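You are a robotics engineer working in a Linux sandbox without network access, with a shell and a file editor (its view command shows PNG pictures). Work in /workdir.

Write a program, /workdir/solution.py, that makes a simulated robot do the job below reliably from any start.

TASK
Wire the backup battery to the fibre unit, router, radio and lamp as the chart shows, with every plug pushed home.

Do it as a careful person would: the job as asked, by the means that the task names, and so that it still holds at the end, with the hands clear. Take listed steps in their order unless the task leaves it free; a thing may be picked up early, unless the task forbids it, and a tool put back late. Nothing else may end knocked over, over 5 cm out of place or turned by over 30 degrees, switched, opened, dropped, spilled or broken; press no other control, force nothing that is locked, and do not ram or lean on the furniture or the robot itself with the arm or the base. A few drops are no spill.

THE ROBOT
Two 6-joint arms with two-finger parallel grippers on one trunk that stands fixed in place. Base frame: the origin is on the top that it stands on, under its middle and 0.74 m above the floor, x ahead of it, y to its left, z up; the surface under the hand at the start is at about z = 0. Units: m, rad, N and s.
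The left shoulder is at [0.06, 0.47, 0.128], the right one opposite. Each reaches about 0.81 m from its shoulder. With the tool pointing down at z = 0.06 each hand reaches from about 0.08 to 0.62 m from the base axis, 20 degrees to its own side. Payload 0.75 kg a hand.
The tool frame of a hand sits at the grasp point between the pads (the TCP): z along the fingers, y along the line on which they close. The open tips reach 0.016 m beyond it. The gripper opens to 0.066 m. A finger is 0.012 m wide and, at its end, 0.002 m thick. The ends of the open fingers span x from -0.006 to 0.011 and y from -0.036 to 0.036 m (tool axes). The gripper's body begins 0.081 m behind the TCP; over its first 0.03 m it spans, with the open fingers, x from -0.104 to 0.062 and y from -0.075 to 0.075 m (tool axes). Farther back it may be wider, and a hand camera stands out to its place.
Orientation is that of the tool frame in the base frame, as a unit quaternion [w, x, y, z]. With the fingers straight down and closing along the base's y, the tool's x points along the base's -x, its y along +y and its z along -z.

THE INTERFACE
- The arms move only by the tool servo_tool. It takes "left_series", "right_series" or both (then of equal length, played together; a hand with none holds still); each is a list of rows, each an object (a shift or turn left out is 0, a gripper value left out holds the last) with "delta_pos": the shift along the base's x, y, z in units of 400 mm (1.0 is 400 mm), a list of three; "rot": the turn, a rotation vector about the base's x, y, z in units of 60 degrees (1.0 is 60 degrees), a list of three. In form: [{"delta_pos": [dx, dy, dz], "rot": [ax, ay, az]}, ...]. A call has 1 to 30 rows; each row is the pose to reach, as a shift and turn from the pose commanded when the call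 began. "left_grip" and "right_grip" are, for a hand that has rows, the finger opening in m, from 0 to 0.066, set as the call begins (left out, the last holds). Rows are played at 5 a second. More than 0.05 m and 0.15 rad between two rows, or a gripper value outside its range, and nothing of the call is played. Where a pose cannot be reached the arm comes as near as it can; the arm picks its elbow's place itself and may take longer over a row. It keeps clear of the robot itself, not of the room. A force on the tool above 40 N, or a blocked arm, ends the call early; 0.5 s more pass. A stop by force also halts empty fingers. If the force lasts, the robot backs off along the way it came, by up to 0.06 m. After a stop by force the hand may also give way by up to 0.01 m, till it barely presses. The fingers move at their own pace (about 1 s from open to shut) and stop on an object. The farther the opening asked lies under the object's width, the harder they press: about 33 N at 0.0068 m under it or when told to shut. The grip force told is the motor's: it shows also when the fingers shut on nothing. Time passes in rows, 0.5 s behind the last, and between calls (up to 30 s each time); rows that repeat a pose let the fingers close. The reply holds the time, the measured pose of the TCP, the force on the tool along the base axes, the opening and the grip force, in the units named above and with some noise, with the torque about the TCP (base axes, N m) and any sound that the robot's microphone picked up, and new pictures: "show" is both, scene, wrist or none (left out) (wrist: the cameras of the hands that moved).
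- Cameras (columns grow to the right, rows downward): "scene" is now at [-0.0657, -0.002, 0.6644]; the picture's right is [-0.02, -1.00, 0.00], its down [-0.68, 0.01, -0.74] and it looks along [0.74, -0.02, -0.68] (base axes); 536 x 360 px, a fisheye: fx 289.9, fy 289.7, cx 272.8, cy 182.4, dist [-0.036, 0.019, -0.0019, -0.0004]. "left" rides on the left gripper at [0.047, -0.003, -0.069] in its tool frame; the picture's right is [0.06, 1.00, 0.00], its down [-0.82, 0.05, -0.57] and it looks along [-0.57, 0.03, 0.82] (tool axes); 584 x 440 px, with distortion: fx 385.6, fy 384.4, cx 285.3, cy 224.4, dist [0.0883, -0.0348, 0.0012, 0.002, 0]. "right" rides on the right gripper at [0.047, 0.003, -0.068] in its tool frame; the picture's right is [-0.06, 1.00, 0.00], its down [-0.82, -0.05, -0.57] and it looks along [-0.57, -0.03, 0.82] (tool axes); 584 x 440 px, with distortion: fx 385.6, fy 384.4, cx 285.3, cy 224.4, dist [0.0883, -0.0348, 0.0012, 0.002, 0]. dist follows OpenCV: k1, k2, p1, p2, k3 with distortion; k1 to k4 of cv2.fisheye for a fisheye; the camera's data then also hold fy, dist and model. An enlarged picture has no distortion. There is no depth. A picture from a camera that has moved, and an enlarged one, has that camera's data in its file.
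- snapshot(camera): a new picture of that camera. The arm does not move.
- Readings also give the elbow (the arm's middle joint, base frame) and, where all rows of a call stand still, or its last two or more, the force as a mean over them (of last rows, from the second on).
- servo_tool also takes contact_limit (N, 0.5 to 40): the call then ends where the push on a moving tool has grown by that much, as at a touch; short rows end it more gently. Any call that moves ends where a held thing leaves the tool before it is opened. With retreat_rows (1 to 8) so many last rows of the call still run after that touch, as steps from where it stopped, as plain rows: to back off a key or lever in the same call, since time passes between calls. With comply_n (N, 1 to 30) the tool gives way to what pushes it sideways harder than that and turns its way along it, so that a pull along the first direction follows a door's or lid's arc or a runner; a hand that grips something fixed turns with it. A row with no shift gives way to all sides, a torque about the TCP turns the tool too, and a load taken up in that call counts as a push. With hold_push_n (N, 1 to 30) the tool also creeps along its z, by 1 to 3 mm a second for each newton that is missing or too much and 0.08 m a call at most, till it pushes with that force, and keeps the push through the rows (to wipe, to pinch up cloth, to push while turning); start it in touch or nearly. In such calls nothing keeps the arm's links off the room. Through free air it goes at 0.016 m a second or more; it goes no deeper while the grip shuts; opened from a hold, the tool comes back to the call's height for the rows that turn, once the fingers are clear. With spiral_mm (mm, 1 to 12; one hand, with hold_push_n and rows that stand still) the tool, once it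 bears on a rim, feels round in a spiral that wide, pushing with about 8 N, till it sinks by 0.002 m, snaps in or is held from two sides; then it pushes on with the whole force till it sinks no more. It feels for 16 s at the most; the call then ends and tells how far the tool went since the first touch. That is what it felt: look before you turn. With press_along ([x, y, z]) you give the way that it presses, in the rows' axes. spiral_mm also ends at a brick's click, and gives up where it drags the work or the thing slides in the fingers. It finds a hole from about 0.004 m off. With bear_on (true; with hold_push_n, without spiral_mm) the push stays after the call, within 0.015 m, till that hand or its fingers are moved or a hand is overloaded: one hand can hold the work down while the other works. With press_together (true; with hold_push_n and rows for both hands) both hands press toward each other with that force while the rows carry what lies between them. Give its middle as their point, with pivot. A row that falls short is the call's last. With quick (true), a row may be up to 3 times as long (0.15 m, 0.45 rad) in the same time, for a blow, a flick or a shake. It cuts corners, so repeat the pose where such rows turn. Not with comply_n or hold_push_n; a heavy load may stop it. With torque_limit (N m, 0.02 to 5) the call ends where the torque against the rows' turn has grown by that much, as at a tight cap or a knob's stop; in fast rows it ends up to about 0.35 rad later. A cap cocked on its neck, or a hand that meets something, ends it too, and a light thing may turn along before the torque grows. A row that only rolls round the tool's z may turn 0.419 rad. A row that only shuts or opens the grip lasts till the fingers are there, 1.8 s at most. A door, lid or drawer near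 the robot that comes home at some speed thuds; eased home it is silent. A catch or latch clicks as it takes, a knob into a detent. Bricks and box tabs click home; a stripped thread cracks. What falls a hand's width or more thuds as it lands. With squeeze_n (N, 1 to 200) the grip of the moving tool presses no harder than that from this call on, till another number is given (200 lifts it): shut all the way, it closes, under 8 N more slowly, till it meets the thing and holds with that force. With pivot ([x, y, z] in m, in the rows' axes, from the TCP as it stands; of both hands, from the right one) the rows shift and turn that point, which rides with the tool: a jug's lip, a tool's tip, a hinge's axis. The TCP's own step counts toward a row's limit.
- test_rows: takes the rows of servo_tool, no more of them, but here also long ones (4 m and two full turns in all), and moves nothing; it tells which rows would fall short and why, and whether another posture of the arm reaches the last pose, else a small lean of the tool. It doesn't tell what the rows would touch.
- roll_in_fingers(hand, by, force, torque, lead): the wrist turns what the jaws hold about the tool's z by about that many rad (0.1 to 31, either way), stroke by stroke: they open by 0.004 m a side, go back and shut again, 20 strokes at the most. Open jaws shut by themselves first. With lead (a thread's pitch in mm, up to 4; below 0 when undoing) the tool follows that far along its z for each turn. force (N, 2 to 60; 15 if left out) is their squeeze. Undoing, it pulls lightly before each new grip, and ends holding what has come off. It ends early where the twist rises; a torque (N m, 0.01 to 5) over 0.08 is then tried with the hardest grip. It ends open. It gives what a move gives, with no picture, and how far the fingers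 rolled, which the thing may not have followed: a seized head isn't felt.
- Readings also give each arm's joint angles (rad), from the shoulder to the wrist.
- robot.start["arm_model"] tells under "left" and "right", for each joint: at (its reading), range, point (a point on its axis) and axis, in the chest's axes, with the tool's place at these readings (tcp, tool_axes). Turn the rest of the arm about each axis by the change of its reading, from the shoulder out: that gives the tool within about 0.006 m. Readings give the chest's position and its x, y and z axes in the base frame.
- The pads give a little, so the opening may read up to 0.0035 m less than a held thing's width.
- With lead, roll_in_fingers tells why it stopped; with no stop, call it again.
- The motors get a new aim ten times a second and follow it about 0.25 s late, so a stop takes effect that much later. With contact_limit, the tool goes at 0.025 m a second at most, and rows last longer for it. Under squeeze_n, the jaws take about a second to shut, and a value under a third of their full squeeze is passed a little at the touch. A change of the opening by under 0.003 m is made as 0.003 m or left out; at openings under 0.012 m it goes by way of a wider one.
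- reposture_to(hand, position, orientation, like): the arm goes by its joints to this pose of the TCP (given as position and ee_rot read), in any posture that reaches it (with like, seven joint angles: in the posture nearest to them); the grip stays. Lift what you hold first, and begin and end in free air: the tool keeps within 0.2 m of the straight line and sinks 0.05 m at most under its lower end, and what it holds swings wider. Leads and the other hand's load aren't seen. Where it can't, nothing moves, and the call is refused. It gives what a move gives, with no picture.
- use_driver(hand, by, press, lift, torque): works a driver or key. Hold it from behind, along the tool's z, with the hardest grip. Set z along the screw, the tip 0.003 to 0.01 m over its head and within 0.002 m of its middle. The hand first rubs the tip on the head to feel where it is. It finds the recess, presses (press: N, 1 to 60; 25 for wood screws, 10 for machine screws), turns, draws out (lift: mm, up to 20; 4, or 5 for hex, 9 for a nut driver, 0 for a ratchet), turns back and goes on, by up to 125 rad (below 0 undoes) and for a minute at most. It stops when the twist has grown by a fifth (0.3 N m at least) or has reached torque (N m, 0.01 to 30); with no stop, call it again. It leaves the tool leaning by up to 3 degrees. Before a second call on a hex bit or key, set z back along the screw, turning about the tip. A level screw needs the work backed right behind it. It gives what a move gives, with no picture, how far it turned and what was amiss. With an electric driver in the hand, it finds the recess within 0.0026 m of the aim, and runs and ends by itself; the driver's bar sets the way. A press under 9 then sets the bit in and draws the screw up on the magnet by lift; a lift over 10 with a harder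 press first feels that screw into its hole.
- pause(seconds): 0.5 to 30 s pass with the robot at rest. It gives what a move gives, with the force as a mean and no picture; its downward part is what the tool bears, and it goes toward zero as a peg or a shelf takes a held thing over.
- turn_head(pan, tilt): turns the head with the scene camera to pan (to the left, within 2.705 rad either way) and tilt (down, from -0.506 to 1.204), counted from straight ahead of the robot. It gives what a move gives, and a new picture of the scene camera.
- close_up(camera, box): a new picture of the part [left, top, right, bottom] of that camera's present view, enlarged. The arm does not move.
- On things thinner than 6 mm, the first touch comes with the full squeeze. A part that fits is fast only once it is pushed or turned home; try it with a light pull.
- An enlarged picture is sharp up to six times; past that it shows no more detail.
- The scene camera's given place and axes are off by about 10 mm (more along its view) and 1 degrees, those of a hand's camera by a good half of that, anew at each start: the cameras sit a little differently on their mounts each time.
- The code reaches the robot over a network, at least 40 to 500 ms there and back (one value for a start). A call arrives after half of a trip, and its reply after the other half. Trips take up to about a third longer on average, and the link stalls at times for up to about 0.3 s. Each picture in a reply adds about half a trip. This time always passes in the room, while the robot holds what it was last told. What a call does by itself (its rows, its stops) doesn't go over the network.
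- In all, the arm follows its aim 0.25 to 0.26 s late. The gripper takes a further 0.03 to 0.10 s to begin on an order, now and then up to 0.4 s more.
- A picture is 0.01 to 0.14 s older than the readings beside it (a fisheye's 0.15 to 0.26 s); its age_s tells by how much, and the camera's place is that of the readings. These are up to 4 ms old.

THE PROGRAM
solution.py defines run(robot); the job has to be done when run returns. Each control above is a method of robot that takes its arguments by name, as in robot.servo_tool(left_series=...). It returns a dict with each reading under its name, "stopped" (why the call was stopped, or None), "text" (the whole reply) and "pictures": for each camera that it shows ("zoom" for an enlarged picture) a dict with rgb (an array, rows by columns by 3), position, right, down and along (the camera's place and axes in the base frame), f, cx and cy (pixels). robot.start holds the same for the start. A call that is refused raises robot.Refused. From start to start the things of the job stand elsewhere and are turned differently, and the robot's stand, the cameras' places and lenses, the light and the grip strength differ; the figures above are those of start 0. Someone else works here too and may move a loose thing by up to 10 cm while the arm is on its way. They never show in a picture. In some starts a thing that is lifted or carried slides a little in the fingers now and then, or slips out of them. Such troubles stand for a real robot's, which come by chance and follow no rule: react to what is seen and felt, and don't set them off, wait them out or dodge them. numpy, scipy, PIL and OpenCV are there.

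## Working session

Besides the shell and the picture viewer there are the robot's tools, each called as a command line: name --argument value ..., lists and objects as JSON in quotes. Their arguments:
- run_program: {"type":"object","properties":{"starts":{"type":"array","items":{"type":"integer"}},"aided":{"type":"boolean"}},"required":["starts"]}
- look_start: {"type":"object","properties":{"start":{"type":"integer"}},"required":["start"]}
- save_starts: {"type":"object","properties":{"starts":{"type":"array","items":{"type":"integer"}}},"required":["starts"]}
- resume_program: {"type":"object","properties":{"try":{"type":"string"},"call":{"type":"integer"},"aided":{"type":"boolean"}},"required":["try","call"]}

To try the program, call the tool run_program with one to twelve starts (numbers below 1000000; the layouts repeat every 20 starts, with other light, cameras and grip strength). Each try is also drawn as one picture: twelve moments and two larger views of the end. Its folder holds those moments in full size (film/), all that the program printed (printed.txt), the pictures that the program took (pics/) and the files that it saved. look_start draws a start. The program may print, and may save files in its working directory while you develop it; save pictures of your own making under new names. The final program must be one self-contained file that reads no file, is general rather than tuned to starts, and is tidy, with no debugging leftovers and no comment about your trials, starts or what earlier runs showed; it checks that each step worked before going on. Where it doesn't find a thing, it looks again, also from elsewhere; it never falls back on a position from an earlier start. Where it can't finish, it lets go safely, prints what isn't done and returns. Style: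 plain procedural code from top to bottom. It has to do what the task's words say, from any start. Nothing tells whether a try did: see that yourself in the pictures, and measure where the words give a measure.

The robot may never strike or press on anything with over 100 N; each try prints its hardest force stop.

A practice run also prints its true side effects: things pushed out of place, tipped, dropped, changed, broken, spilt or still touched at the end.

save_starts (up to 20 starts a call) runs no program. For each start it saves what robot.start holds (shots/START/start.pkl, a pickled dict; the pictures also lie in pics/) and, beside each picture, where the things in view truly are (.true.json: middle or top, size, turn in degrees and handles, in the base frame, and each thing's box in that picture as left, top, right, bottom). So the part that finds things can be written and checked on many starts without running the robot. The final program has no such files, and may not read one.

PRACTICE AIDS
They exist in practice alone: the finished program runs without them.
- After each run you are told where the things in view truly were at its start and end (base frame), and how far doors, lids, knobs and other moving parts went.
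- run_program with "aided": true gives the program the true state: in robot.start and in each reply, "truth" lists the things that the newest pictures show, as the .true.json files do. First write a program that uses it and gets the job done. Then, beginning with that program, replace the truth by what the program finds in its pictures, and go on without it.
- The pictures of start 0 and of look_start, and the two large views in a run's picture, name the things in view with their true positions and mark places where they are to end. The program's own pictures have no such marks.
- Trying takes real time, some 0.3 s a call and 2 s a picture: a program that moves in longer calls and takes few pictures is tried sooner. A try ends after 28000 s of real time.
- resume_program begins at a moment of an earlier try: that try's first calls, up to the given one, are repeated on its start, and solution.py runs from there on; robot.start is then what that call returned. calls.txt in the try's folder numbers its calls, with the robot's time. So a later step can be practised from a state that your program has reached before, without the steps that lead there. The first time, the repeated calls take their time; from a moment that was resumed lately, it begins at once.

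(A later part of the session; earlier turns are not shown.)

```bash
cd /workdir && cat src/p7_pick* src/p9_main*
```

```text
# ---------------------------------------------------------------- picking plugs up and laying them down
# A grip is a hand with a facing (180 when the plug points away from the camera, else 0), a pitch and a roll.

PAD_MIDDLE = 0.004
PUSH_GRIP = -0.005
COLLAR_GRIP = -BODY / 2 - 0.008
LEANS = (0, 10, -10, 20, -20)
LOOK_HEIGHTS = (0.06, 0.025)
CARRY_HEIGHTS = (0.085, 0.12, 0.16, 0.2)


def bearing_of(axes):
    return np.degrees(np.arctan2(axes[1, 0], axes[0, 0]))


def lying(kind, place, bearing):
    return SimpleNamespace(kind=kind, place=np.r_[place[:2], KINDS[kind].body[1] / 2], axes=turn(Z * np.radians(bearing)))


def on_edge(plug):
    return plug.kind != 'round' and abs(plug.axes[2, 1]) > 0.7


def grip_pose(plug, grip, shift=PUSH_GRIP):
    """The tool pose that holds a plug this far ahead of its middle, the fingertips just off the table."""
    pitch = np.radians(grip.pitch)
    slope = np.clip(np.arcsin(plug.axes[2, 0]), -0.35, 0.35)
    axes = turn(Z * np.radians(bearing_of(plug.axes))) @ turn(-Y * slope) @ hand_axes(grip.facing, grip.pitch, grip.roll)
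    depth = 0.016 - (KINDS[plug.kind].body[1] / 2 - 0.0004 - 0.005 * abs(np.sin(pitch))) / np.cos(pitch)
    return plug.place + plug.axes[:, 0] * shift - axes @ [PAD_MIDDLE, 0, depth], axes


def can_take(job, plug, grip, slack):
    place, axes = grip_pose(plug, grip)
    return feasible(job, grip.hand, place, axes, slack) and reachable(grip.hand, place - axes[:, 2] * 0.045, axes, slack - 0.005)


def turns_short_way(hand, first, second):
    """Whether the wrist gets from one pose to the other without winding the lead round the long way."""
    midway = forward(hand, (inverse(hand, *first) + inverse(hand, *second)) / 2)[1]
    return midway[:2, 1] @ unit(first[1][:2, 1] + second[1][:2, 1] + 1e-9) > 0.5


def upright_grip(job, plug, hand, facing, slack, pitches=range(-40, 31, 10)):
    """The least leaning grip with this hand and facing that reaches the plug, or None."""
    for pitch, roll in sorted(((pitch, roll) for pitch in pitches for roll in range(-30, 31, 10)),
                              key=lambda lean: np.hypot(lean[0] - 3, 1.6 * lean[1])):
        grip = SimpleNamespace(hand=hand, facing=facing, pitch=pitch, roll=roll)
        if can_take(job, plug, grip, slack):
            return grip
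    return None


def push_pose(job, socket, grip, gap, shift=PUSH_GRIP):
    """The tool pose that holds a plug with this grip, its tip at a gap from the socket."""
    place, axes = plug_before(SimpleNamespace(**{**vars(socket), 'axes': job.board.axes @ INWARDS}), gap)
    place, axes = grip_pose(SimpleNamespace(kind=socket.kind, place=place, axes=axes),
                            SimpleNamespace(**{**vars(grip), 'roll': grip.lean}), shift)
    return place, job.tilt[grip.hand] @ axes


def joint_ways(jacobian, way):
    """Which way each joint turns when the tool moves along a way."""
    return np.sign(np.linalg.solve(jacobian, np.r_[way, 0, 0, 0]))


def stances(job, socket, shift, leans, hands=HANDS):
    """The hands, pitches and sideways leans for a push into a socket; first those where least friction shows as force."""
    grips = [SimpleNamespace(hand=hand, facing=180, pitch=pitch, roll=0, lean=lean)
             for hand in hands for pitch in (5, 8, 11, 14, 18, 22, 26, 30, 34) for lean in leans]
    for slack in (0.004, 0.0, -0.004, -0.008):
        found = [grip for grip in grips if all(feasible(job, grip.hand, *push_pose(job, socket, grip, gap, shift), slack)
                                               for gap in (-KINDS[socket.kind].length, 0.005))]
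        if found:
            break
    for grip in found:
        jacobian = forward(grip.hand, inverse(grip.hand, *push_pose(job, socket, grip, 0.0, shift)))[2]
        friction = np.linalg.solve(jacobian.T, FRICTION * STIFFNESS * joint_ways(jacobian, -X))[:3]
        grip.cost = np.linalg.norm(1.5 * friction - 15 * X) + 0.4 * abs(grip.pitch - 18) + 0.2 * abs(grip.lean)
    return sorted(found, key=lambda grip: grip.cost)[:10]


def pushing_grip(job, plug, socket, slack):
    """A grip that takes the plug where it lies and can push it into the socket, or None."""
    for roll in LEANS if plug.kind == 'round' else (0, 8, -8):
        for stance in socket.stances:
            grip = SimpleNamespace(**{**vars(stance), 'roll': roll})
            if can_take(job, plug, grip, slack) and turns_short_way(grip.hand, grip_pose(plug, grip),
                                                                    push_pose(job, socket, grip, 0)):
                return grip
    return None


def plan_shift(job, plug, wanted, turn_by, socket=None):
    """Choose a grip, and a free place near the wanted one to lay the plug down, turned; from there it is to reach a socket."""
    _, table = look_down(job, wanted[1])
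    others = (table.colours >= 0) & (table.colours != COLOURS.index(plug.colour))
    room = cv2.distanceTransform((~others).astype(np.uint8), cv2.DIST_L2, 3) / 1000
    bearing = bearing_of(plug.axes) + turn_by
    spots = []
    for cell, free in zip(table.cells[::15, ::15].reshape(-1, 3), room[::15, ::15].ravel()):
        ahead, across, _ = (cell - job.board.place) @ job.board.axes
        if 0.06 < ahead < 0.25 and abs(across) < 0.52:
            spots.append((np.linalg.norm(cell[:2] - wanted[:2]) + 8 * max(0.0, 0.035 - free), cell))
    spots = [cell for _, cell in sorted(spots, key=lambda spot: spot[0])]
    if socket:
        shoulder = SHOULDER * [1, SIDE[socket.stances[0].hand], 1]
        spots = ([cell for cell in spots if pushing_grip(job, lying(plug.kind, cell, bearing), socket, 0.012)]
                 + sorted(spots, key=lambda cell: np.linalg.norm(cell - shoulder)))
    grips = [upright_grip(job, plug, hand, facing, slack) for slack in (0.012, 0.0) for hand in HANDS for facing in (0, 180)]
    grips = sorted(filter(None, grips), key=lambda grip: np.hypot(grip.pitch, 1.6 * grip.roll) + grip.facing / 100)
    for cell in spots:
        # The lead springs back, so the plug is turned a little too far.
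        laid = lying(plug.kind, cell, bearing + np.clip(turn_by / 4, -22, 22))
        for grip in grips:
            put = upright_grip(job, laid, grip.hand, grip.facing, 0.0, range(max(grip.pitch - 20, -40), min(grip.pitch + 21, 31), 10))
            if put and turns_short_way(grip.hand, grip_pose(plug, grip), grip_pose(laid, put)):
                return grip, laid, put
    raise Setback('the %s plug lies out of reach' % plug.colour)


def cluttered(table, plug, shift):
    """How much of the other leads lies where the fingers would come down."""
    along, across, _ = np.moveaxis((table.cells - plug.place) @ turn(Z * np.radians(bearing_of(plug.axes))), -1, 0)
    beside = np.abs(across) - KINDS[plug.kind].body[0] / 2
    other = (table.colours >= 0) & (table.colours != COLOURS.index(plug.colour))
    return np.sum(other & (np.abs(along - shift) < 0.007) & (beside > 0.0005) & (beside < 0.009))


def rolled_like(axes, model):
    across = unit(np.cross(np.cross(axes[:, 0], model[:, 1]), axes[:, 0]))
    return np.c_[axes[:, 0], across, np.cross(axes[:, 0], across)]


def in_tool(view, plug):
    """A plug's pose, and its tip, in the frame of the tool that carries the camera."""
    place, axes = (plug.place - view.tool[0]) @ view.tool[1], view.tool[1].T @ plug.axes
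    tip = place + axes[:, 0] * (BODY / 2 + KINDS[plug.kind].length)
    return SimpleNamespace(**{**vars(plug), 'place': place, 'axes': axes, 'tip': tip})


def held_now(job, hand, plug):
    """Look at the plug between the fingers; gives its pose in the tool's frame."""
    view = close_up(job, hand, placed(plug.place + box(*[(-0.017, 0.017)] * 2, [0.0]), *tool_pose(job, hand)))
    half = KINDS[plug.kind].body[0] / 2
    pads = [placed(box((-0.004, 0.010), (side * (half - 0.002), side * (half + 0.003)), (0.0105, 0.011)), *view.tool)
            for side in (1, -1)]
    place, axes = placed(plug.place, *view.tool), view.tool[1] @ plug.axes
    spread = [0.003, 0.002, 0.003, 0.2 if plug.kind == 'round' else 0.03, 0.15, 0.05]
    fit = max((fit_plug(view, plug.colour, plug.kind, place, axes @ turn(X * roll), spread, pads, (8, 6, 4, 3))
               for roll in ((0.0, 0.2) if plug.kind == 'round' else (0.0,))), key=lambda candidate: candidate.share)
    for pitch in (0.0, 0.2, -0.2) if fit.share < 0.8 else ():
        tilted = axes @ turn(Y * pitch)
        _, slid = slide_shape(view, [(plug_body(plug.kind), MIX[plug.colour])], place, tilted, 0.007, 40, (-0.002, 0.002), pads)
        fit = max(fit, fit_plug(view, plug.colour, plug.kind, slid, tilted, spread, pads, (16, 12, 8, 5, 3)),
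                  key=lambda candidate: candidate.share)
    if plug.kind == 'round':
        fit.axes = rolled_like(fit.axes, axes)
    fit = in_tool(view, fit)
    trace('held', fit.share, fit.place * 1000, fit.tip * 1000, np.degrees(turn_vector(fit.axes @ np.diag([-1, 1, -1.]))), opening(job, hand))
    if fit.share < 0.55 or abs(fit.place[1]) > 0.003:
        raise Setback('the %s plug is not between the fingers' % plug.colour)
    return fit


def pick_up(job, plug, grip, shifts, firmly=False):
    """Take a plug off the table, where its sides are free; gives the pose it should have in the tool's frame."""
    hand, width = grip.hand, KINDS[plug.kind].body[0]
    place, axes = grip_pose(plug, grip)
    travel(job, hand, place - axes[:, 2] * LOOK_HEIGHTS[0], axes, grip=0.05)
    table = table_map(job, hand, snapshot(job, hand), plug.place, (0.06, 0.06))
    guesses = [guess for guess in plug_guesses(table, plug.colour) if guess.axes[:, 0] @ plug.axes[:, 0] > 0.8]
    looks = (recognise_plug(job, hand, guess, plug.colour, [plug.kind], reach) for guess, reach
             in [(guess, 0.006) for guess in guesses[:1]] + [(plug, 0.012)])
    seen = next(filter(None, looks), None)
    if not seen:
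        raise Setback('the %s plug is no longer where it was' % plug.colour)
    shift = min(np.roll(shifts, job.setbacks), key=lambda shift: cluttered(table, seen, shift) // 6)
    crowded = cluttered(table, seen, shift) >= 12
    trace('pick', plug.colour, plug.kind, vars(grip), seen.place, bearing_of(seen.axes), shift, cluttered(table, seen, shift))
    if (firmly and (crowded or on_edge(seen))) or not feasible(job, hand, *grip_pose(seen, grip, shift), -0.004):
        job.glimpsed = seen
        raise Setback('the %s plug cannot be taken this way' % plug.colour)
    place, axes = grip_pose(seen, grip, shift)
    nudge(job, hand, place - axes[:, 2] * LOOK_HEIGHTS[1], axes)
    seen = recognise_plug(job, hand, seen, plug.colour, [plug.kind]) or seen
    place, axes = grip_pose(seen, grip, shift)
    set_grip(job, hand, width + 0.011)
    nudge(job, hand, place - axes[:, 2] * 0.013, axes)
    move(job, hand, (place + Z * (0.002 if crowded else 0.0), axes), pace=0.004)
    trace(' down', (tool_pose(job, hand)[0] - place) @ axes * 1000, place[2])
    job.holding = 'loose'
    set_grip(job, hand, 0.0)
    least = KINDS[plug.kind].body[0 if firmly else 1] - 0.004
    if least < opening(job, hand) < width + (0.002 if firmly else 0.004):
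        lifted = place + Z * 0.035 + X * max(0.0, job.board.place[0] + 0.06 - place[0]), axes
        move(job, hand, (place + Z * 0.015, axes), lifted, pace=0.008)
        if opening(job, hand) > least:
            seen.place, seen.axes = (seen.place - place) @ axes * [1, 0, 1], hand_axes(grip.facing, grip.pitch).T
            return seen
    raise Setback('the fingers missed the %s plug' % plug.colour)


def let_go(job, hand, width=0.032):
    """Open the fingers and draw them straight back."""
    set_grip(job, hand, width)
    job.holding = None
    place, axes = tool_pose(job, hand)
    move(job, hand, (place - axes[:, 2] * 0.03, axes), pace=0.008)


def shift_plug(job, plug, wanted, turn_by, socket=None):
    grip, laid, put = plan_shift(job, plug, wanted, turn_by, socket)
    trace('shift', plug.place, bearing_of(plug.axes), 'to', laid.place, bearing_of(laid.axes), vars(put))
    pick_up(job, plug, grip, (0.0, -0.004, 0.004, -0.008, 0.008))
    hand, (place, axes) = grip.hand, grip_pose(laid, put, 0.0)
    # A flat plug that stood on its edge is held by its faces; let go at a slant, it falls flat.
    for roll in np.roll((45, -45), job.changes) if plug.kind != 'round' and opening(job, hand) < 0.013 else ():
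        tipped, tipped_axes = grip_pose(laid, SimpleNamespace(**{**vars(put), 'roll': roll}), 0.0)
        if feasible(job, hand, tipped + Z * 0.009, tipped_axes):
            place, axes = tipped + Z * 0.009, tipped_axes
    travel(job, hand, place + Z * 0.02, axes, heights=CARRY_HEIGHTS, pace=0.02)
    move(job, hand, (place + Z * 0.002, axes), pace=0.006)
    let_go(job, hand, opening(job, hand) + 0.016)
    return laid.place[1]


# ---------------------------------------------------------------- reading the chart

# The chart's colours, as parts of its paper's white. Each row has a port, a lead's stripe and a device's label.
STRIPES = {'yellow': (0.97, 0.83, 0.2), 'blue': (0.22, 0.38, 0.8), 'white': (1.02, 1.02, 1.05), 'orange': (1.0, 0.52, 0.2)}
LABELS = {'fibre unit': (1.02, 1.02, 1.05), 'router': (0.18, 0.18, 0.2), 'radio': (0.85, 0.24, 0.22), 'lamp': (0.22, 0.55, 0.38)}
PORT_COLUMN = (0.47, 0.5, 0.55)


def best_order(rows):
    """For each cell, the best sum that gives each row one name of its own, and the number of that order."""
    sums = np.array([sum(rows[name][row] for row, name in enumerate(order)) for order in permutations(rows)])
    return sums.max(0), sums.argmax(0)


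def match_chart(job, view):
    """Lay four rows over the chart, at all places and slants; gives the best match and its rows."""
    best = (0.0, None)
    for slant in np.linspace(-0.12, 0.12, 7):
        across, height = np.meshgrid(np.arange(-0.2, 0.22, 0.004), np.arange(0.44, 0.08, -0.001))
        height = height + slant * across
        points = np.stack([-0.19 - 0.36 * (height - 0.26), across, height], -1)
        rgb = sample(view.smooth, project(view, placed(points, job.board.place, job.board.axes)))
        rgb = rgb / np.percentile(rgb[110:250, 35:70], 70, axis=(0, 1))

        def rows(colour, size, aside, pitch):
            likeness = cv2.blur(np.exp(-((rgb - colour) ** 2).sum(-1) / 0.08), size)
            return [np.roll(likeness, (-row * pitch, -aside), (0, 1))[30:170, 25:80] for row in range(4)]

        for pitch in range(39, 49):
            leads, lead_order = best_order({name: rows(colour, (20, 3), 0, pitch) for name, colour in STRIPES.items()})
            devices, device_order = best_order({name: rows(colour, (6, 24), 25, pitch) for name, colour in LABELS.items()})
            total = (leads + devices + sum(rows(PORT_COLUMN, (5, 40), -24, pitch))) / 12
            cell = np.unravel_index(total.argmax(), total.shape)
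            if total[cell] > best[0]:
                best = (total[cell], list(zip(PORTS, list(permutations(STRIPES))[lead_order[cell]],
                                              list(permutations(LABELS))[device_order[cell]])))
    return best


def read_chart(job):
    """Gives the chart's rows: port, colour of the lead and device."""
    middle = placed([-0.19, 0.01, 0.26], job.board.place, job.board.axes)
    for hand, across in (('left', 0.30), ('right', 0.30), ('left', 0.24), ('right', 0.24)):
        travel(job, hand, *aim_camera(job, hand, np.array([0.49, across * SIDE[hand], 0.25]), middle, 40 * SIDE[hand]),
               grip=0.066, heights=(0.2,))
        score, rows = match_chart(job, snapshot(job, hand))
        trace('chart', score, rows)
        if score > 0.55:
            return rows
    raise Setback('the chart cannot be read')


# ---------------------------------------------------------------- the job

def recover(job):
    """After a setback, lay down or leave what the hand holds, and draw the hand back."""
    hand = job.busy
    for _ in range(3) if hand else ():
        try:
            place, axes = tool_pose(job, hand)
            if job.holding == 'loose' and opening(job, hand) > 0.002:
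                clear = place + X * max(0.0, job.board.place[0] + 0.1 - place[0])
                move(job, hand, (clear, axes), (np.r_[clear[:2], min(place[2], 0.022)], axes), pace=0.008)
            elif job.holding == 'plugged':
                move(job, hand, (place, axes))
            return let_go(job, hand, max(0.032, opening(job, hand)))
        except (Setback, job.robot.Refused):
            job.holding = None


def attempt(job, step, *arguments, tries):
    """Try a step till it says that it is done; gives whether it is."""
    for _ in range(tries):
        try:
            if step(job, *arguments):
                return True
        except (Setback, job.robot.Refused) as setback:
            print('Setback:', setback)
            trace('SETBACK', setback)
            job.setbacks += 1
            recover(job)
            if isinstance(setback, Lost):
                break
    return False


def draw_aside(job, device, ahead):
    """Draw a lead by its device end to that side of the table, which brings its other end before the battery."""
    side = np.sign(device.across)
    wanted = placed([ahead, 0.5 * side, 0], job.board.place, job.board.axes)
    plug = find_plug(job, device, 0.31)
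    device.lies = plug.place[1]
    if abs(plug.place[1] - wanted[1]) > 0.05:
        device.lies = shift_plug(job, plug, wanted, 0.0)
    return True


def connect(job, socket):
    """Take the next step towards a plug that is home in this socket; gives whether it is seen to be."""
    trace('== connect', socket.name, job.reading['time_s'])
    trace_state(job)
    if socket.filled:
        seen = inspect(job, socket)
        # A plug that two hard pushes have moved no farther stands at its stop.
        if seen and seen.gap < HOME_GAP * (1 + min(socket.pushes, 2) / 2):
            return True
        job.changes += 1
        if seen:
            push_from_behind(job, seen)
            socket.pushes += 1
            return False
        socket.filled, socket.pushes = False, 0
    job.changes += 1
    plug = find_plug(job, socket, 1.2)
    # Where the last try went wrong from the place where the plug lay, it is first laid elsewhere.
    grip = None if socket.tried or on_edge(plug) else pushing_grip(job, plug, socket, 0.008)
    socket.tried, socket.lies = bool(grip), plug.place[1]
    if grip:
        held = held_now(job, grip.hand, pick_up(job, plug, grip, [PUSH_GRIP], firmly=True))
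        socket.lies = socket.place[1]
        insert(job, grip, held, socket)
    else:
        socket.lies = shift_plug(job, plug, socket.place + 0.12 * X, wrap(180 - bearing_of(plug.axes)), socket)
    return False


def survey(job):
    """Learn the cameras, find the sockets and give each its lead from the chart."""
    calibrate_cameras(job)
    find_board(job)
    find_sockets(job)
    for port, colour, device in read_chart(job):
        for socket, mate in ((job.sockets[port], device), (job.sockets[device], port)):
            socket.colour, socket.mate, socket.tried, socket.pushes = colour, mate, False, 0
            socket.lies = job.board.place[1] + (0.3 * np.sign(socket.across) if mate == port else 0.0)
            socket.stances = stances(job, socket, PUSH_GRIP, LEANS if socket.kind == 'round' else [0])
            trace(socket.name, colour, [(grip.hand, grip.pitch, grip.lean) for grip in socket.stances])
    return True


def run(robot):
    job = new_job(robot)
    for hand in HANDS:
        take_command(job, hand, *park_pose(hand))
    undone = list(SOCKETS)
    if attempt(job, survey, tries=2):
        trace_state(job)
        for name, ahead in (('lamp', 0.2), ('radio', 0.11), ('fibre unit', 0.2), ('router', 0.11)):
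            attempt(job, draw_aside, job.sockets[name], ahead, tries=3)
        order = [job.sockets[name] for name in ('USB B', 'USB A', '9 V', '12 V', 'router', 'fibre unit', 'radio', 'lamp')]
        # Handling one lead can loosen another, so the last round is one in which nothing had to be touched.
        for _ in range(4):
            job.changes = 0
            undone = [socket.name for socket in order if not attempt(job, connect, socket, tries=7)]
            if not job.changes:
                break
    for hand in HANDS:
        attempt(job, park, hand, tries=1)
    print('Not done: the plugs of ' + ', '.join(undone) if undone else 'All eight plugs are home.')
```

```bash
cd /workdir && cat src/p8_push*; cat dev/trace.py dev/driver.py dev/dr.py dev/sm.sh dev/pc.py dev/pv.py
```

```text
# ---------------------------------------------------------------- pushing a plug into its socket

# How far a socket may be from where it is thought to be: seen whole, and seen half hidden by the plug.
CLEAR_SPREAD = [0.003] * 3 + [0.03] * 3
HIDDEN_SPREAD = [0.00001, 0.002, 0.002] + [0.0002] * 3
HOME_GAP = 0.0007
WIGGLE = 2.5


def sight(job, hand, plug, socket, reach, spread):
    """Look at the socket past a plug, given in the tool's frame; gives the socket as seen, and how the plug stands to it."""
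    view = close_up(job, hand, placed(box([0.0], *[(-0.011 - reach, 0.011 + reach)] * 2), socket.place, socket.axes))
    if view is None:
        raise Setback('the socket of the %s is out of view' % socket.name)
    pose = placed(plug.place, *view.tool), view.tool[1] @ plug.axes
    covers = ([placed(corners, *view.tool) for corners in fingers(opening(job, hand))]
              + [placed(corners, *pose) for corners in (plug_body(plug.kind), plug_tip(plug.kind))])
    parts, inwards, ray = socket_parts(socket.kind), socket.axes[:, 0], unit(socket.place - view.place)
    if spread is CLEAR_SPREAD:
        fit = fit_socket(view, socket, reach, covers)
    else:
        _, place = slide_shape(view, parts, socket.place, socket.axes, reach, 40, covers=covers)
        place = place - ray * ((place - socket.place) @ inwards) / (ray @ inwards)
        fit = fit_shape(view, parts, place, socket.axes, spread, 10, covers)
    seen = SimpleNamespace(**{**vars(socket), **vars(fit)})
    seen.ray = ray @ seen.axes
    seen.miss = (placed([BODY / 2 + KINDS[plug.kind].length, 0, 0], *pose) - seen.place) @ seen.axes
    # Once the tip is in the hole, the upper rim of the body tells how far it has yet to go.
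    half = KINDS[plug.kind].body[1] / 2
    rim = (placed([BODY / 2, 0, half], *pose) - seen.place) @ seen.axes
    seen.gap = (rim[2] - half) * seen.ray[0] / seen.ray[2] - rim[0]
    trace(' sight', seen.share, 'miss', seen.miss * 1000, 'gap', seen.gap * 1000, np.degrees(turn_vector(seen.axes.T @ pose[1])), 'at', seen.place * 1000, np.degrees(turn_vector(seen.axes @ INWARDS)), 'F', job.reading[hand + '_contact_force'])
    if seen.share < 0.35:
        raise Setback('the socket of the %s is not in sight' % socket.name)
    return seen


def pose_before(job, hand, held, socket, gap):
    """The tool pose that puts the held plug's tip at a gap from the socket, leant about the tip if the arm needs it."""
    place, axes = tool_for(*plug_before(socket, gap), held)
    tip = placed(held.tip, place, axes)
    for _ in range(2):
        axes = lean_to_reach(job, hand, tip - axes @ held.tip, axes)
    return tip - axes @ held.tip, axes


def tip_from(job, hand, held, socket):
    """Where the readings put the held plug's tip, in the socket's axes."""
    return (placed(held.tip, *tool_pose(job, hand)) - socket.place) @ socket.axes


def bear(job, hand, held, socket, joints, forces):
    """Aim so far beyond these joint angles that the plug bears with each force in turn; gives whether the arm allows it."""
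    _, axes, jacobian = forward(hand, joints)
    lever = np.cross(axes @ held.tip, socket.axes[:, 0])
    aims = [joints + SAG + jacobian.T @ np.r_[socket.axes @ force, lever * force[0]] / STIFFNESS for force in forces]
    try:
        play(job, hand, list(np.linspace(job.aim[hand], aims[0], 5)[1:-1]) + aims + aims[-1:])
    except Setback:
        if 'left the tool' in job.reading['stopped']:
            raise
        trace('press stopped', forces[0], job.reading['stopped'][:70])
        return False
    return True


def press(job, hand, held, socket, push, aside=(0.0, 0.0)):
    """Push along the socket's axis, with the whole arm ready to follow."""
    place, axes = tool_for(*plug_before(socket, -tip_from(job, hand, held, socket)[0] - 0.0001 * min(push, 10)), held)
    joints = inverse(hand, place, axes)
    job.way[hand] = joint_ways(forward(hand, joints)[2], X)
    return bear(job, hand, held, socket, joints + job.trim[hand] + FRICTION * job.way[hand], [np.r_[push, aside]])


def wiggle(job, hand, held, socket, push):
    """Push from where the arm stands, with a small circling force that keeps the plug from jamming."""
    forces = [np.array([push, WIGGLE * np.cos(angle), WIGGLE * np.sin(angle)]) for angle in np.arange(16) * np.pi / 4]
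    return bear(job, hand, held, socket, joints_now(job, hand), forces + [push * X])


def relax(job, hand):
    play(job, hand, list(np.linspace(job.aim[hand], joints_now(job, hand) + SAG, 5)[1:]))


def check_hold(job, hand, held, socket):
    """Look at the held plug again, and make sure that it can be pushed home as it is held."""
    held, length = held_now(job, hand, held), KINDS[held.kind].length
    place, axes = tool_for(*plug_before(socket, -length), held)
    deep_enough = held.place[2] < (0.018 if held.kind == 'round' else 0.0195)
    if not deep_enough or held.tip[0] > -length - 0.006 or not feasible(job, hand, place, axes, -0.01):
        raise Setback('the %s plug sits badly in the fingers' % held.colour)
    return held


def approach(job, hand, held, socket, deeper):
    """Bring the tip up to the hole in short steps, looking after each; gives the plug as held and the socket as seen."""
    behind, _, above = (job.mount[hand].place - held.tip) @ held.axes
    clear = np.clip(-0.014 * behind / above, 0.018, 0.045)
    travel(job, hand, *pose_before(job, hand, held, socket, clear + 0.012), heights=CARRY_HEIGHTS, pace=0.02)
    held, seen = held_now(job, hand, held), socket
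    for gap, reach in ((clear + 0.006, 0.012), (clear, 0.005)):
        nudge(job, hand, *pose_before(job, hand, held, seen, gap), pace=0.002, gain=0.8)
        seen = sight(job, hand, held, seen, reach, CLEAR_SPREAD)
    socket.place, socket.axes = seen.place, seen.axes
    held = check_hold(job, hand, held, seen)
    seen.place = seen.place + seen.axes @ seen.ray * deeper / seen.ray[0]
    for gap, gain in ((0.7 * clear, 0.6), (0.011, 0.5), (0.007, 0.35), (0.003, 0.3)):
        nudge(job, hand, *pose_before(job, hand, held, seen, gap), pace=0.001 if gap < 0.012 else 0.002, gain=gain)
        seen = sight(job, hand, held, seen, 0.004, HIDDEN_SPREAD)
    move(job, hand, pose_before(job, hand, held, seen, -0.0025), pace=0.001)
    return held, seen


def drive_in(job, hand, held, seen):
    """Work the tip off the rim, then push harder and harder; gives the socket as seen at the end."""
    now, length = held, KINDS[held.kind].length
    push, slide, was_home, allowed = 5.0, 0.01, False, True
    while True:
        now = held_now(job, hand, now)
        seen = sight(job, hand, now, seen, 0.003, HIDDEN_SPREAD)
        seen.inside = min(seen.miss[0], length - seen.gap) > 0.28 * length
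        centred = abs(seen.miss[1]) < 0.0005 and abs(seen.miss[2]) < 0.0007
        slid = (held.place - now.place) @ held.axes[:, 0]
        trace('drive', push, slide, seen.inside, 'slid', slid * 1000)
        trace_state(job, held=held, seen=seen)
        if (was_home and seen.gap < HOME_GAP) or slid > 0.003 or push >= 23 or not allowed:
            return seen
        if not seen.inside and (push >= 11 or slide > 5 or np.linalg.norm(seen.miss[1:]) > 0.0028):
            return seen
        was_home = seen.inside and seen.gap < HOME_GAP
        if seen.inside or centred:
            push += 3
            allowed = press(job, hand, held, seen, push)
        else:
            allowed = press(job, hand, held, seen, 5.0, -slide * unit(seen.miss[1:]))
            slide += 1.5


def insert(job, grip, held, socket):
    """Put the held plug into its socket, push it as far as the grip allows, and let go."""
    hand, deeper = grip.hand, 0.0
    held.axes = held.axes @ turn(X * np.radians(grip.lean))
    socket.axes, socket.hand = job.tilt[hand] @ job.board.axes @ INWARDS, hand
    for _ in range(4):
        held, seen = approach(job, hand, held, socket, deeper)
        job.holding, socket.filled = 'plugged', True
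        seen = drive_in(job, hand, held, seen)
        press(job, hand, held, seen, 0.0)
        if seen.inside:
            return let_go(job, hand)
        # The tip stood on the plate, which shows how far off the plate truly is.
        deeper += np.clip(seen.miss[0] - 0.0008, -0.001, 0.001)
        job.holding, socket.filled = 'loose', False
        move(job, hand, pose_before(job, hand, held, seen, 0.015), pace=0.003)
    raise Setback('the %s plug does not find the hole of the %s' % (held.colour, socket.name))


def inspect(job, socket):
    """Look at a socket with the empty hand; gives it as seen, with the plug that sits in it, or None if none does."""
    hand, kind, colour = socket.hand, socket.kind, socket.colour
    grip = stances(job, socket, COLLAR_GRIP, LEANS, [hand])[0]
    place, axes = push_pose(job, socket, grip, -KINDS[kind].length, COLLAR_GRIP)
    travel(job, hand, place - axes[:, 2] * 0.025, axes, grip=0.036, heights=CARRY_HEIGHTS)
    home, axes = plug_before(socket, 0.002 - KINDS[kind].length)
    view = close_up(job, hand, placed(box(*[(-0.026, 0.026)] * 2, [0.0]), home, axes))
    covers = [placed(corners, *view.tool) for corners in fingers(opening(job, hand))]
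    plug = SimpleNamespace(share=0.0)
    for cocked in (0 * Y, -0.15 * Y, 0.15 * Z, -0.15 * Z, 0.15 * Y):
        _, place = slide_shape(view, [(plug_body(kind), MIX[colour])], home, axes @ turn(cocked), 0.011, 40,
                               np.linspace(-0.008, 0.008, 5), covers)
        fit = fit_plug(view, colour, kind, place, axes @ turn(cocked), [0.004] * 3 + [0.03, 0.07, 0.07], covers)
        plug = max(plug, fit, key=lambda candidate: candidate.share)
        if plug.share > 0.85:
            break
    plug.axes = rolled_like(plug.axes, axes)
    tip = (placed([BODY / 2 + KINDS[kind].length, 0, 0], plug.place, plug.axes) - socket.place) @ axes
    trace('inspect', socket.name, vars(grip), plug.share, tip * 1000, np.degrees(turn_vector(axes.T @ plug.axes)))
    if plug.share < 0.5 or np.abs(tip[1:]).max() > 0.01 or not has_colour(view, plug):
        return None
    seen = sight(job, hand, in_tool(view, plug), socket, 0.007, HIDDEN_SPREAD)
    if abs(seen.miss[1]) > 0.002 or abs(seen.miss[2]) > 0.004:
        return None
    seen.place = seen.place + seen.axes @ seen.ray * seen.miss[2] / seen.ray[2]
    seen.plug, seen.grip = plug, grip
    return seen


def push_from_behind(job, seen):
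    """Shut the fingers on the collar of a plug that is not yet home, and push on the back of its body."""
    hand, inwards = seen.hand, seen.axes[:, 0]
    collar = placed(COLLAR_GRIP * X, seen.plug.place, seen.plug.axes)
    straight = SimpleNamespace(**{**vars(seen.plug), 'place': collar - inwards * COLLAR_GRIP, 'axes': seen.axes})
    place, axes = grip_pose(straight, SimpleNamespace(**{**vars(seen.grip), 'roll': seen.grip.lean}), COLLAR_GRIP)
    place = place + axes[:, 2] * 0.001
    set_grip(job, hand, 0.03)
    move(job, hand, (place - inwards * 0.01 - axes[:, 2] * 0.015, axes), (place - inwards * 0.01, axes), pace=0.004)
    for short in (0.006, 0.003, 0.0, 0.0, 0.0, 0.0):
        nudge(job, hand, place - inwards * short, axes, pace=0.001, gain=0.5)
        if np.linalg.norm(tool_pose(job, hand)[0] - place) < 0.002:
            break
    held = in_tool(SimpleNamespace(tool=tool_pose(job, hand)), straight)
    job.holding = 'plugged'
    set_grip(job, hand, 0.0)
    trace('behind', opening(job, hand), (tool_pose(job, hand)[0] - place) @ seen.axes * 1000)
    trace_state(job, held=held, seen=seen)
    if not 0.004 < opening(job, hand) < 0.0085:
        raise Setback('the fingers missed the collar of the %s plug' % held.colour)
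    for push in (8, 12, 15, 18, 21, 24, 27):
        off = tip_from(job, hand, held, seen)[1:]
        trace(' behind', push, tip_from(job, hand, held, seen) * 1000, job.reading[hand + '_contact_force'])
        if np.linalg.norm(off * [0.6, 1]) > 0.0015:
            press(job, hand, held, seen, 3.0, -0.5 * unit(off))
            trace('  aside', tip_from(job, hand, held, seen) * 1000, job.reading[hand + '_contact_force'])
        if not press(job, hand, held, seen, push):
            break
    trace(' behind end', tip_from(job, hand, held, seen) * 1000, job.reading[hand + '_contact_force'])
    press(job, hand, held, seen, 0.0)
    let_go(job, hand, 0.026)



import pickle as _pickle, copy as _copy
class _Proxy:
    def __init__(self,robot,first=0):
        self._r=robot; self.start=robot.start; self.Refused=robot.Refused; self.n=first; self.t=robot.start.get('time_s',0); self.job=None; self.log=[]
    def __getattr__(self,k):
        f=getattr(self._r,k)
        def call(**kw):
            self.n+=1; r=f(**kw); self.t=r.get('time_s',self.t)
            return r
        return call
_P=[None]
def _fmt(a):
    if isinstance(a,(float,np.floating)): return '%.4g'%a if abs(a)>=0.1 else '%.3f'%a
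    if isinstance(a,(np.ndarray,list,tuple)): return '['+' '.join(_fmt(b) for b in a)+']'
    return str(a)
def trace(*a):
    p=_P[0]
    with open('trace.txt','a') as f: f.write('%d %.0f '%(p.n,p.t)+' '.join(_fmt(b) for b in a)+'\n')
def trace_state(job,**kw):
    d={k:v for k,v in vars(job).items() if k not in('robot','reading','lens')}; d['reading']={k:v for k,v in job.reading.items() if k!='pictures'}
    d['lens']={h:SimpleNamespace(**{**vars(v),'rgb':np.zeros((440,584,0)),'smooth':None}) for h,v in job.lens.items()}
    _pickle.dump((d,kw),open('job_%d.pkl'%_P[0].n,'wb'))
def trace_servo(job,hand):
    r=job.reading
    with open('servo.txt','a') as f: f.write(' '.join('%.5f'%v for v in np.r_[_P[0].n,SIDE[hand],bool(r['stopped']),job.aim[hand],joints_now(job,hand),r[hand+'_contact_force'],r[hand+'_moment'],job.way[hand],job.trim[hand]])+'\n')
_new_job=new_job
def new_job(robot):
    _P[0]=_Proxy(robot); return _new_job(_P[0])
def load(robot,run,n):
    import glob
    d,kw=_pickle.load(open(glob.glob('/workdir/runs/%s*/job_%d.pkl'%(run,n))[0],'rb')); _P[0]=_Proxy(robot,n)
    return SimpleNamespace(**d,robot=_P[0]),SimpleNamespace(**kw)
_attempt=attempt
def attempt(job,step,*a,tries):
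    if _P[0].t>LIMIT and step is not park: return False
    return _attempt(job,step,*a,tries=tries)
LIMIT=1900
def run(robot):
    job,k=load(robot,'032_start0',892); job.reading=job.robot.pause(seconds=0.5)
    hand,held,seen='right',k.held,k.seen
    def tr(tag):
        try:
            now=in_tool(SimpleNamespace(tool=tool_pose(job,hand)),seen.plug)
            view=close_up(job,hand,placed(box([0.0],*[(-0.014,0.014)]*2),seen.place,seen.axes))
        except Setback as e: print(e)
        trace(tag,tip_from(job,hand,held,seen)*1000,job.reading[hand+'_contact_force'],opening(job,hand))
    tr('start')
    for push in (12,18,24,30):
        press(job,hand,held,seen,6.0); tr('press')
        ok=wiggle(job,hand,held,seen,push); print(job.reading['text'][:300]); print([k for k in job.reading]); tr('wiggle %d'%push)
        if not ok: break
    relax(job,hand); tr('relax')
    let_go(job,hand,0.026)
    inspect(job,job.sockets['9 V'])
# force-depth table of all drives
import sys,glob,re
for d in sorted(sum([glob.glob('/workdir/runs/%s*/trace.txt'%r) for r in sys.argv[1:]],[])):
    print('##',d.split('/')[-2]); last=None; name=''; out=[]
    for l in open(d,errors='ignore'):
        w=l.split()
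        if '== connect' in l:
            if out: print('%-11s'%name,' | '.join(out)); out=[]
            name=' '.join(w[4:-1])
        if w[2]=='sight':
            n=[float(x) for x in re.findall(r'-?\d+\.?\d*(?:e-?\d+)?',l)]; last=n
        if w[2]=='drive' and last: out.append('%s%sN x%.1f y%.1f z%.1f g%.1f p%.0f w%.0f s%.1f'%('c%s '%w[0] if not out or w[3]=='5' and w[4]=='0.010' else '',w[3],last[3],last[4],last[5],last[6],last[8],last[9],float(w[-1])))
    if out: print('%-11s'%name,' | '.join(out))
#!/bin/bash
# short summary of a run's trace
for d in /workdir/runs/$1*; do echo "## $d"; grep -a "== connect\|SETBACK\| shift \| pick \| inspect \|behind end\|press stopped\| look " $d/trace.txt | sed -e "s/'hand': //; s/'facing': /f/; s/'pitch': /p/; s/'roll': /r/; s/'lean': /l/; s/, 'cost': [^}]*//; s/stopped in row.*//" | cut -c1-150; done
# pc.py [-c n] [-s WxH] RUN:call,call ...   montage by call number
import sys,os,cv2
sys.path.insert(0,'/workdir/dev')
from pv import listing
from mont import mont
a=sys.argv[1:]; cols=4; size=(438,330)
while a[0].startswith('-'):
    if a[0]=='-c': cols=int(a[1])
    if a[0]=='-s': size=tuple(map(int,a[1].split('x')))
    a=a[2:]
ims=[]
for x in a:
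    run,cs=x.split(':'); L=listing(run)
    for c in cs.split(','):
        if '-' in c: lo,hi=map(int,c.split('-')); sel=[l for l in L if lo<=l[1]<=hi]
        else: sel=[min(L,key=lambda l:abs(l[1]-int(c)))]
        for t,c,f in sel:
            im=cv2.resize(cv2.imread(f),size,interpolation=cv2.INTER_AREA); s='%s c%d'%(run,c)
            cv2.putText(im,s,(3,14),0,0.5,(0,0,0),3); cv2.putText(im,s,(3,14),0,0.5,(0,255,255),1); ims.append(im)
if os.path.exists('/workdir/view/m.png'): os.remove('/workdir/view/m.png')
mont(ims,cols=cols,size=size)
# pv.py RUN [-c n] [-s WxH] t0:t1 ... | t ...   -> montage of the program's pictures by robot time
import sys,glob,os,cv2,numpy as np
sys.path.insert(0,'/workdir/dev')
from mont import mont
def listing(run):
    d=glob.glob('/workdir/runs/%s*'%run)[0]
    fs=sorted([f for f in glob.glob(d+'/pics/*.png') if not os.path.basename(f).startswith('000_')],key=lambda f:int(os.path.basename(f).split('_')[0]))
    calls=[l.split() for l in open(d+'/calls.txt') if l.split()[-1] in('snapshot','close_up')]
    return [(float(c[1]),int(c[0]),f) for c,f in zip(calls[-len(fs):],fs)]
if __name__=='__main__':
    a=sys.argv[1:]; L=listing(a[0]); a=a[1:]; cols=4; size=(438,330)
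    while a[0].startswith('-'):
        if a[0]=='-c': cols=int(a[1])
        if a[0]=='-s': size=tuple(map(int,a[1].split('x')))
        a=a[2:]
    sel=[]
    for x in a:
        if ':' in x:
            p=[float(v) for v in x.split(':')]; sel+=[l for l in L if p[0]<=l[0]<=p[1]][::int(p[2]) if len(p)>2 else 1]
        else: sel.append(min(L,key=lambda l:abs(l[0]-float(x))))
    ims=[]
    for t,c,f in sel:
        im=cv2.resize(cv2.imread(f),size,interpolation=cv2.INTER_AREA); s='%.1f c%d %s'%(t,c,os.path.basename(f)[:-4])
        cv2.putText(im,s,(3,14),0,0.5,(0,0,0),3); cv2.putText(im,s,(3,14),0,0.5,(0,255,255),1); ims.append(im)
    if os.path.exists('/workdir/view/m.png'): os.remove('/workdir/view/m.png')
    mont(ims,cols=cols,size=size)
```

```bash
cd /workdir && python3 dev/dr.py 031 032 | cut -c1-420; diff src_032/p8_push.py src/p8_push.py
```

```text
## 031_start0
## 031_start1
USB B       c169 5N x0.9 y-0.8 z0.0 g8.3 p-1 w0 s-0.1 | 5N x1.2 y-0.8 z-0.0 g8.2 p-1 w0 s-0.1 | 5N x3.3 y-0.1 z-0.1 g6.5 p-2 w-0 s-0.1 | 8N x3.5 y-0.0 z-0.1 g6.1 p-2 w1 s-0.1 | 11N x6.8 y-0.1 z0.7 g1.9 p-2 w1 s-0.2 | 14N x9.6 y0.0 z0.1 g-0.2 p-2 w0 s-0.2 | 17N x9.6 y-0.0 z0.1 g-0.2 p-2 w0 s-0.2
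9 V         c410 5N x2.3 y-0.0 z0.8 g5.4 p1 w0 s0.0 | 5N x5.2 y-0.5 z-1.2 g5.1 p3 w-1 s0.0 | 8N x7.0 y-0.6 z-1.2 g3.4 p2 w-2 s0.1 | 11N x7.3 y-0.6 z-1.2 g3.1 p3 w-3 s0.1 | 14N x7.7 y-0.7 z-1.3 g2.7 p3 w-3 s0.1 | 17N x9.2 y-0.9 z-1.5 g1.5 p3 w-4 s0.4 | 20N x9.3 y-0.9 z-1.6 g1.4 p4 w-4 s0.5
12 V        c504 5N x1.6 y-0.4 z-1.1 g8.9 p1 w-0 s0.0 | 5N x4.8 y-0.3 z-0.9 g5.5 p1 w-0 s-0.0 | 8N x7.7 y-0.4 z-1.0 g2.8 p1 w-1 s0.0 | 11N x10.7 y-0.5 z-1.1 g-0.2 p1 w-2 s0.1 | 14N x10.7 y-0.6 z-1.1 g-0.1 p1 w-2 s0.1
router      c576 5N x1.4 y0.0 z-0.8 g8.6 p1 w-0 s0.1 | 5N x3.5 y0.0 z-0.7 g6.1 p2 w-0 s0.1 | 8N x5.4 y0.0 z-0.7 g4.4 p2 w-1 s0.1 | 11N x8.4 y-0.0 z-0.8 g1.5 p1 w-1 s0.1 | 14N x10.2 y-0.1 z-0.9 g-0.1 p1 w-1 s0.1 | 17N x10.3 y-0.2 z-0.9 g-0.1 p1 w-1 s0.1
fibre unit  c652 5N x1.4 y0.0 z-0.2 g8.3 p-0 w-0 s-0.3 | 8N x6.8 y-0.0 z-0.0 g2.4 p0 w-1 s-0.0 | 11N x9.2 y-0.1 z-0.1 g0.0 p1 w-1 s0.1 | 14N x9.1 y0.0 z0.1 g0.0 p-0 w-1 s2.6
lamp        c926 5N x1.3 y0.4 z-0.6 g8.0 p3 w1 s-0.0 | 8N x5.5 y0.4 z-0.7 g3.9 p3 w1 s0.1 | 11N x10.3 y0.6 z-1.0 g-0.2 p2 w2 s0.1 | 14N x10.4 y0.6 z-1.0 g-0.2 p2 w1 s4.4
## 031_start2
## 032_start0
USB B       c154 5N x0.9 y-0.7 z-0.1 g8.2 p-0 w0 s-0.1 | 5N x1.4 y-0.9 z-0.1 g7.8 p-0 w0 s-0.2 | 5N x3.4 y-0.0 z-0.2 g6.0 p-0 w-0 s-0.1 | 8N x4.5 y-0.1 z-0.1 g4.6 p0 w0 s-0.1 | 11N x6.7 y-0.2 z0.6 g1.5 p0 w0 s-0.0 | 14N x9.6 y-0.0 z1.7 g-2.7 p-1 w0 s0.0 | 17N x9.2 y-0.9 z2.5 g-3.3 p-0 w0 s0.1
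12 V        c376 5N x1.7 y-0.4 z-1.1 g9.0 p1 w-0 s-0.1 | 5N x5.5 y-0.4 z-0.9 g5.1 p1 w-1 s-0.1 | 8N x8.6 y-0.4 z-0.9 g1.9 p1 w-1 s0.0 | 11N x10.5 y-0.5 z-0.9 g-0.0 p1 w-2 s0.1 | 14N x10.5 y-0.5 z-0.9 g-0.1 p0 w-2 s0.3
router      c447 5N x1.5 y0.0 z-0.7 g8.2 p2 w-1 s-0.1 | 5N x3.8 y0.0 z-0.8 g6.0 p2 w-0 s-0.1 | 8N x8.9 y-0.0 z-0.9 g1.2 p1 w-0 s-0.1 | 11N x10.3 y-0.1 z-1.1 g-0.0 p2 w-1 s-0.0 | 14N x10.4 y-0.1 z-1.0 g-0.0 p1 w-1 s2.2
fibre unit  c519 5N x1.0 y0.0 z-0.0 g8.3 p-0 w-0 s-0.4 | 8N x5.3 y-0.0 z0.1 g4.0 p-1 w-1 s-0.2 | 11N x9.1 y-0.0 z0.1 g0.2 p-0 w-0 s0.1 | 14N x9.4 y0.0 z0.0 g0.1 p-1 w-0 s4.9
radio       c591 5N x0.6 y-0.8 z-0.2 g6.2 p0 w0 s-0.0 | 5N x1.7 y-0.9 z-0.2 g5.3 p-1 w0 s-0.0 | 5N x1.8 y-0.8 z-0.2 g5.3 p-1 w0 s-0.0 | 5N x2.0 y-0.5 z-0.2 g4.9 p-1 w0 s0.0 | 8N x3.1 y-0.3 z-0.2 g3.7 p-0 w1 s-0.1 | 11N x3.3 y-0.2 z-0.1 g3.4 p-0 w1 s0.0 | 14N x7.1 y0.1 z-0.0 g-0.4 p-1 w1 s0.1 | 17N x7.2 y-0.6 z-0.1 g-0.4 p-1 w1 s0.1
lamp        c694 5N x1.5 y0.1 z-0.7 g8.1 p2 w-0 s-0.1 | 5N x2.9 y0.1 z-0.7 g6.5 p3 w-0 s-0.1 | 8N x5.1 y0.1 z-0.6 g4.1 p3 w0 s0.0 | 11N x10.2 y0.2 z-1.0 g-0.2 p2 w1 s0.0 | 14N x10.0 y0.2 z-0.8 g-0.2 p2 w1 s3.0
USB A       c765 5N x0.8 y-2.2 z-4.2 g13.3 p-0 w0 s0.0 | c785 5N x0.4 y0.4 z0.0 g8.4 p1 w-0 s0.0 | 8N x3.4 y-0.1 z0.0 g5.4 p1 w0 s0.0 | 11N x6.0 y-0.2 z0.8 g2.1 p0 w1 s0.0 | 14N x9.2 y-0.1 z0.1 g-0.3 p0 w0 s0.1 | 17N x9.4 y-0.8 z-0.1 g-0.3 p-0 w0 s0.0
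9 V         c860 5N x2.7 y-0.1 z-1.5 g7.7 p3 w0 s-0.1 | 5N x4.0 y-0.1 z-1.2 g5.8 p3 w0 s-0.1 | 8N x6.3 y-0.1 z-1.5 g3.8 p3 w-1 s-0.1 | 11N x7.1 y-0.3 z-1.8 g3.3 p4 w-2 s-0.0 | 14N x7.1 y-0.3 z-1.8 g3.2 p4 w-3 s0.1 | 17N x6.9 y-0.3 z-1.7 g3.0 p5 w-3 s1.6 | 20N x8.7 y-0.6 z-2.1 g2.2 p3 w-3 s3.6
## 032_start2
USB B       c241 5N x-0.7 y-1.2 z0.6 g9.0 p0 w0 s0.0 | 5N x0.2 y-1.1 z1.7 g7.3 p-0 w-0 s-0.0 | 5N x0.1 y-0.5 z1.5 g7.6 p-0 w-0 s0.0 | 5N x-0.3 y0.7 z-1.2 g10.4 p-0 w-0 s0.0 | 5N x0.4 y-5.0 z2.6 g6.4 p-1 w-0 s-0.0 | c273 5N x-1.0 y-0.6 z0.1 g9.7 p1 w0 s0.1 | 5N x0.0 y-1.8 z0.7 g8.3 p0 w0 s0.1 | 5N x0.2 y-1.7 z0.7 g8.1 p0 w0 s0.2 | 5N x0.3 y-1.2 z0.6 g8.1 p0 w0 s0.2 | 5N x-0.2 y2.5 z-0.5 g9.5 p0 w0 s0.2 | c305 5N x0.8 
USB A       c455 5N x0.8 y0.2 z0.1 g7.9 p0 w-1 s0.0 | 8N x4.3 y0.1 z0.1 g4.7 p-0 w-1 s-0.0 | 11N x7.1 y0.2 z0.5 g1.6 p-1 w-1 s0.0 | 14N x8.7 y0.7 z0.3 g0.1 p-0 w0 s0.0 | 17N x9.0 y0.1 z0.0 g0.1 p-0 w0 s0.0
9 V         c534 5N x1.4 y-0.0 z-1.0 g8.0 p4 w0 s0.0 | 5N x3.6 y-0.0 z-0.9 g5.5 p4 w-0 s0.1 | 8N x5.1 y-0.1 z-1.2 g4.4 p4 w-0 s-0.1 | 11N x5.5 y-0.0 z-1.1 g3.9 p4 w-1 s0.0 | 14N x6.1 y-0.1 z-1.3 g3.4 p5 w-1 s0.1 | 17N x6.6 y-0.2 z-1.4 g3.1 p5 w-1 s0.1
fibre unit  c842 5N x1.4 y-0.0 z-0.2 g7.4 p2 w1 s-0.4 | 8N x4.9 y-0.0 z-0.2 g4.0 p2 w0 s-0.3 | 11N x8.9 y0.0 z-0.1 g-0.1 p2 w0 s-0.0 | 14N x9.5 y-0.1 z-0.2 g-0.1 p0 w-0 s2.5
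radio       c914 5N x0.6 y-1.0 z-0.2 g7.3 p-2 w0 s0.0 | 5N x1.7 y-1.3 z-0.4 g6.4 p-2 w0 s0.1 | 5N x1.9 y-1.3 z-0.4 g6.4 p-2 w-0 s0.1 | 5N x2.2 y-0.8 z-0.4 g5.9 p-2 w-0 s0.1 | 5N x2.3 y-0.8 z-0.4 g5.8 p-2 w-0 s0.1 | c946 5N x-0.0 y-0.7 z0.2 g6.1 p0 w0 s-0.1 | 5N x0.9 y-1.0 z0.3 g5.2 p0 w0 s-0.0 | 5N x1.0 y-1.0 z0.2 g5.2 p0 w-0 s0.0 | 5N x1.1 y-0.9 z0.2 g5.1 p0 w-0 s-0.0 | 5N x1.4 y-0.4 z0.2 g4.8 p-0 w-0 s0.0 | c978 5N
radio       c1081 5N x0.3 y-0.4 z-0.2 g6.2 p1 w0 s0.1 | 8N x1.5 y-0.8 z-0.0 g4.7 p1 w-0 s0.1 | 8N x1.5 y-0.7 z-0.1 g4.7 p1 w-0 s0.1 | 8N x1.6 y-0.7 z-0.1 g4.8 p1 w-0 s0.1 | 8N x1.6 y-0.7 z-0.1 g4.8 p1 w-0 s0.1 | 8N x1.9 y-0.5 z-0.1 g4.6 p1 w-0 s0.1 | 11N x3.4 y-0.6 z-0.3 g3.3 p1 w0 s0.2 | 14N x3.7 y-0.5 z-0.4 g2.5 p4 w1 s0.5 | 17N x3.3 y2.3 z-0.2 g2.1 p6 w2 s0.9
lamp        c1260 5N x1.6 y0.1 z-0.8 g8.0 p3 w1 s-0.0 | 5N x4.3 y0.2 z-0.8 g4.9 p4 w0 s0.1 | 8N x5.5 y0.2 z-1.0 g3.6 p5 w1 s0.1 | 11N x6.4 y0.2 z-1.0 g2.8 p5 w1 s0.2 | 14N x6.6 y0.2 z-1.1 g2.5 p5 w2 s0.9 | 17N x10.1 y0.3 z-1.2 g-0.3 p4 w2 s4.0
6a7
> WIGGLE = 2.5
51,58c52,56
< def press(job, hand, held, socket, push, aside=(0.0, 0.0)):
<     """Aim the joints so that the tip, on the socket's axis, bears in and aside with these forces; gives whether it may."""
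<     place, axes = tool_for(*plug_before(socket, -tip_from(job, hand, held, socket)[0] - 0.0001 * min(push, 10)), held)
<     joints = inverse(hand, place, axes)
<     jacobian, force = forward(hand, joints)[2], socket.axes @ np.r_[push, aside]
<     job.way[hand] = joint_ways(jacobian, socket.axes @ (np.r_[0, aside] if np.any(aside) else X))
<     torques = jacobian.T @ np.r_[force, np.cross(axes @ held.tip, force)]
<     aim = joints + SAG + job.trim[hand] + FRICTION * job.way[hand] + torques / STIFFNESS
---
> def bear(job, hand, held, socket, joints, forces):
>     """Aim so far beyond these joint angles that the plug bears with each force in turn; gives whether the arm allows it."""
>     _, axes, jacobian = forward(hand, joints)
>     lever = np.cross(axes @ held.tip, socket.axes[:, 0])
>     aims = [joints + SAG + jacobian.T @ np.r_[socket.axes @ force, lever * force[0]] / STIFFNESS for force in forces]
60c58
<         play(job, hand, list(np.linspace(job.aim[hand], aim, 5)[1:]) + [aim])
---
>         play(job, hand, list(np.linspace(job.aim[hand], aims[0], 5)[1:-1]) + aims + aims[-1:])
64c62
<         trace('press stopped', push, job.reading['stopped'][:70])
---
>         trace('press stopped', forces[0], job.reading['stopped'][:70])
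66a65,82
> 
> 
> def press(job, hand, held, socket, push, aside=(0.0, 0.0)):
>     """Push along the socket's axis, with the whole arm ready to follow."""
>     place, axes = tool_for(*plug_before(socket, -tip_from(job, hand, held, socket)[0] - 0.0001 * min(push, 10)), held)
>     joints = inverse(hand, place, axes)
>     job.way[hand] = joint_ways(forward(hand, joints)[2], X)
>     return bear(job, hand, held, socket, joints + job.trim[hand] + FRICTION * job.way[hand], [np.r_[push, aside]])
> 
> 
> def wiggle(job, hand, held, socket, push):
>     """Push from where the arm stands, with a small circling force that keeps the plug from jamming."""
>     forces = [np.array([push, WIGGLE * np.cos(angle), WIGGLE * np.sin(angle)]) for angle in np.arange(16) * np.pi / 4]
>     return bear(job, hand, held, socket, joints_now(job, hand), forces + [push * X])
> 
> 
> def relax(job, hand):
>     play(job, hand, list(np.linspace(job.aim[hand], joints_now(job, hand) + SAG, 5)[1:]))
```

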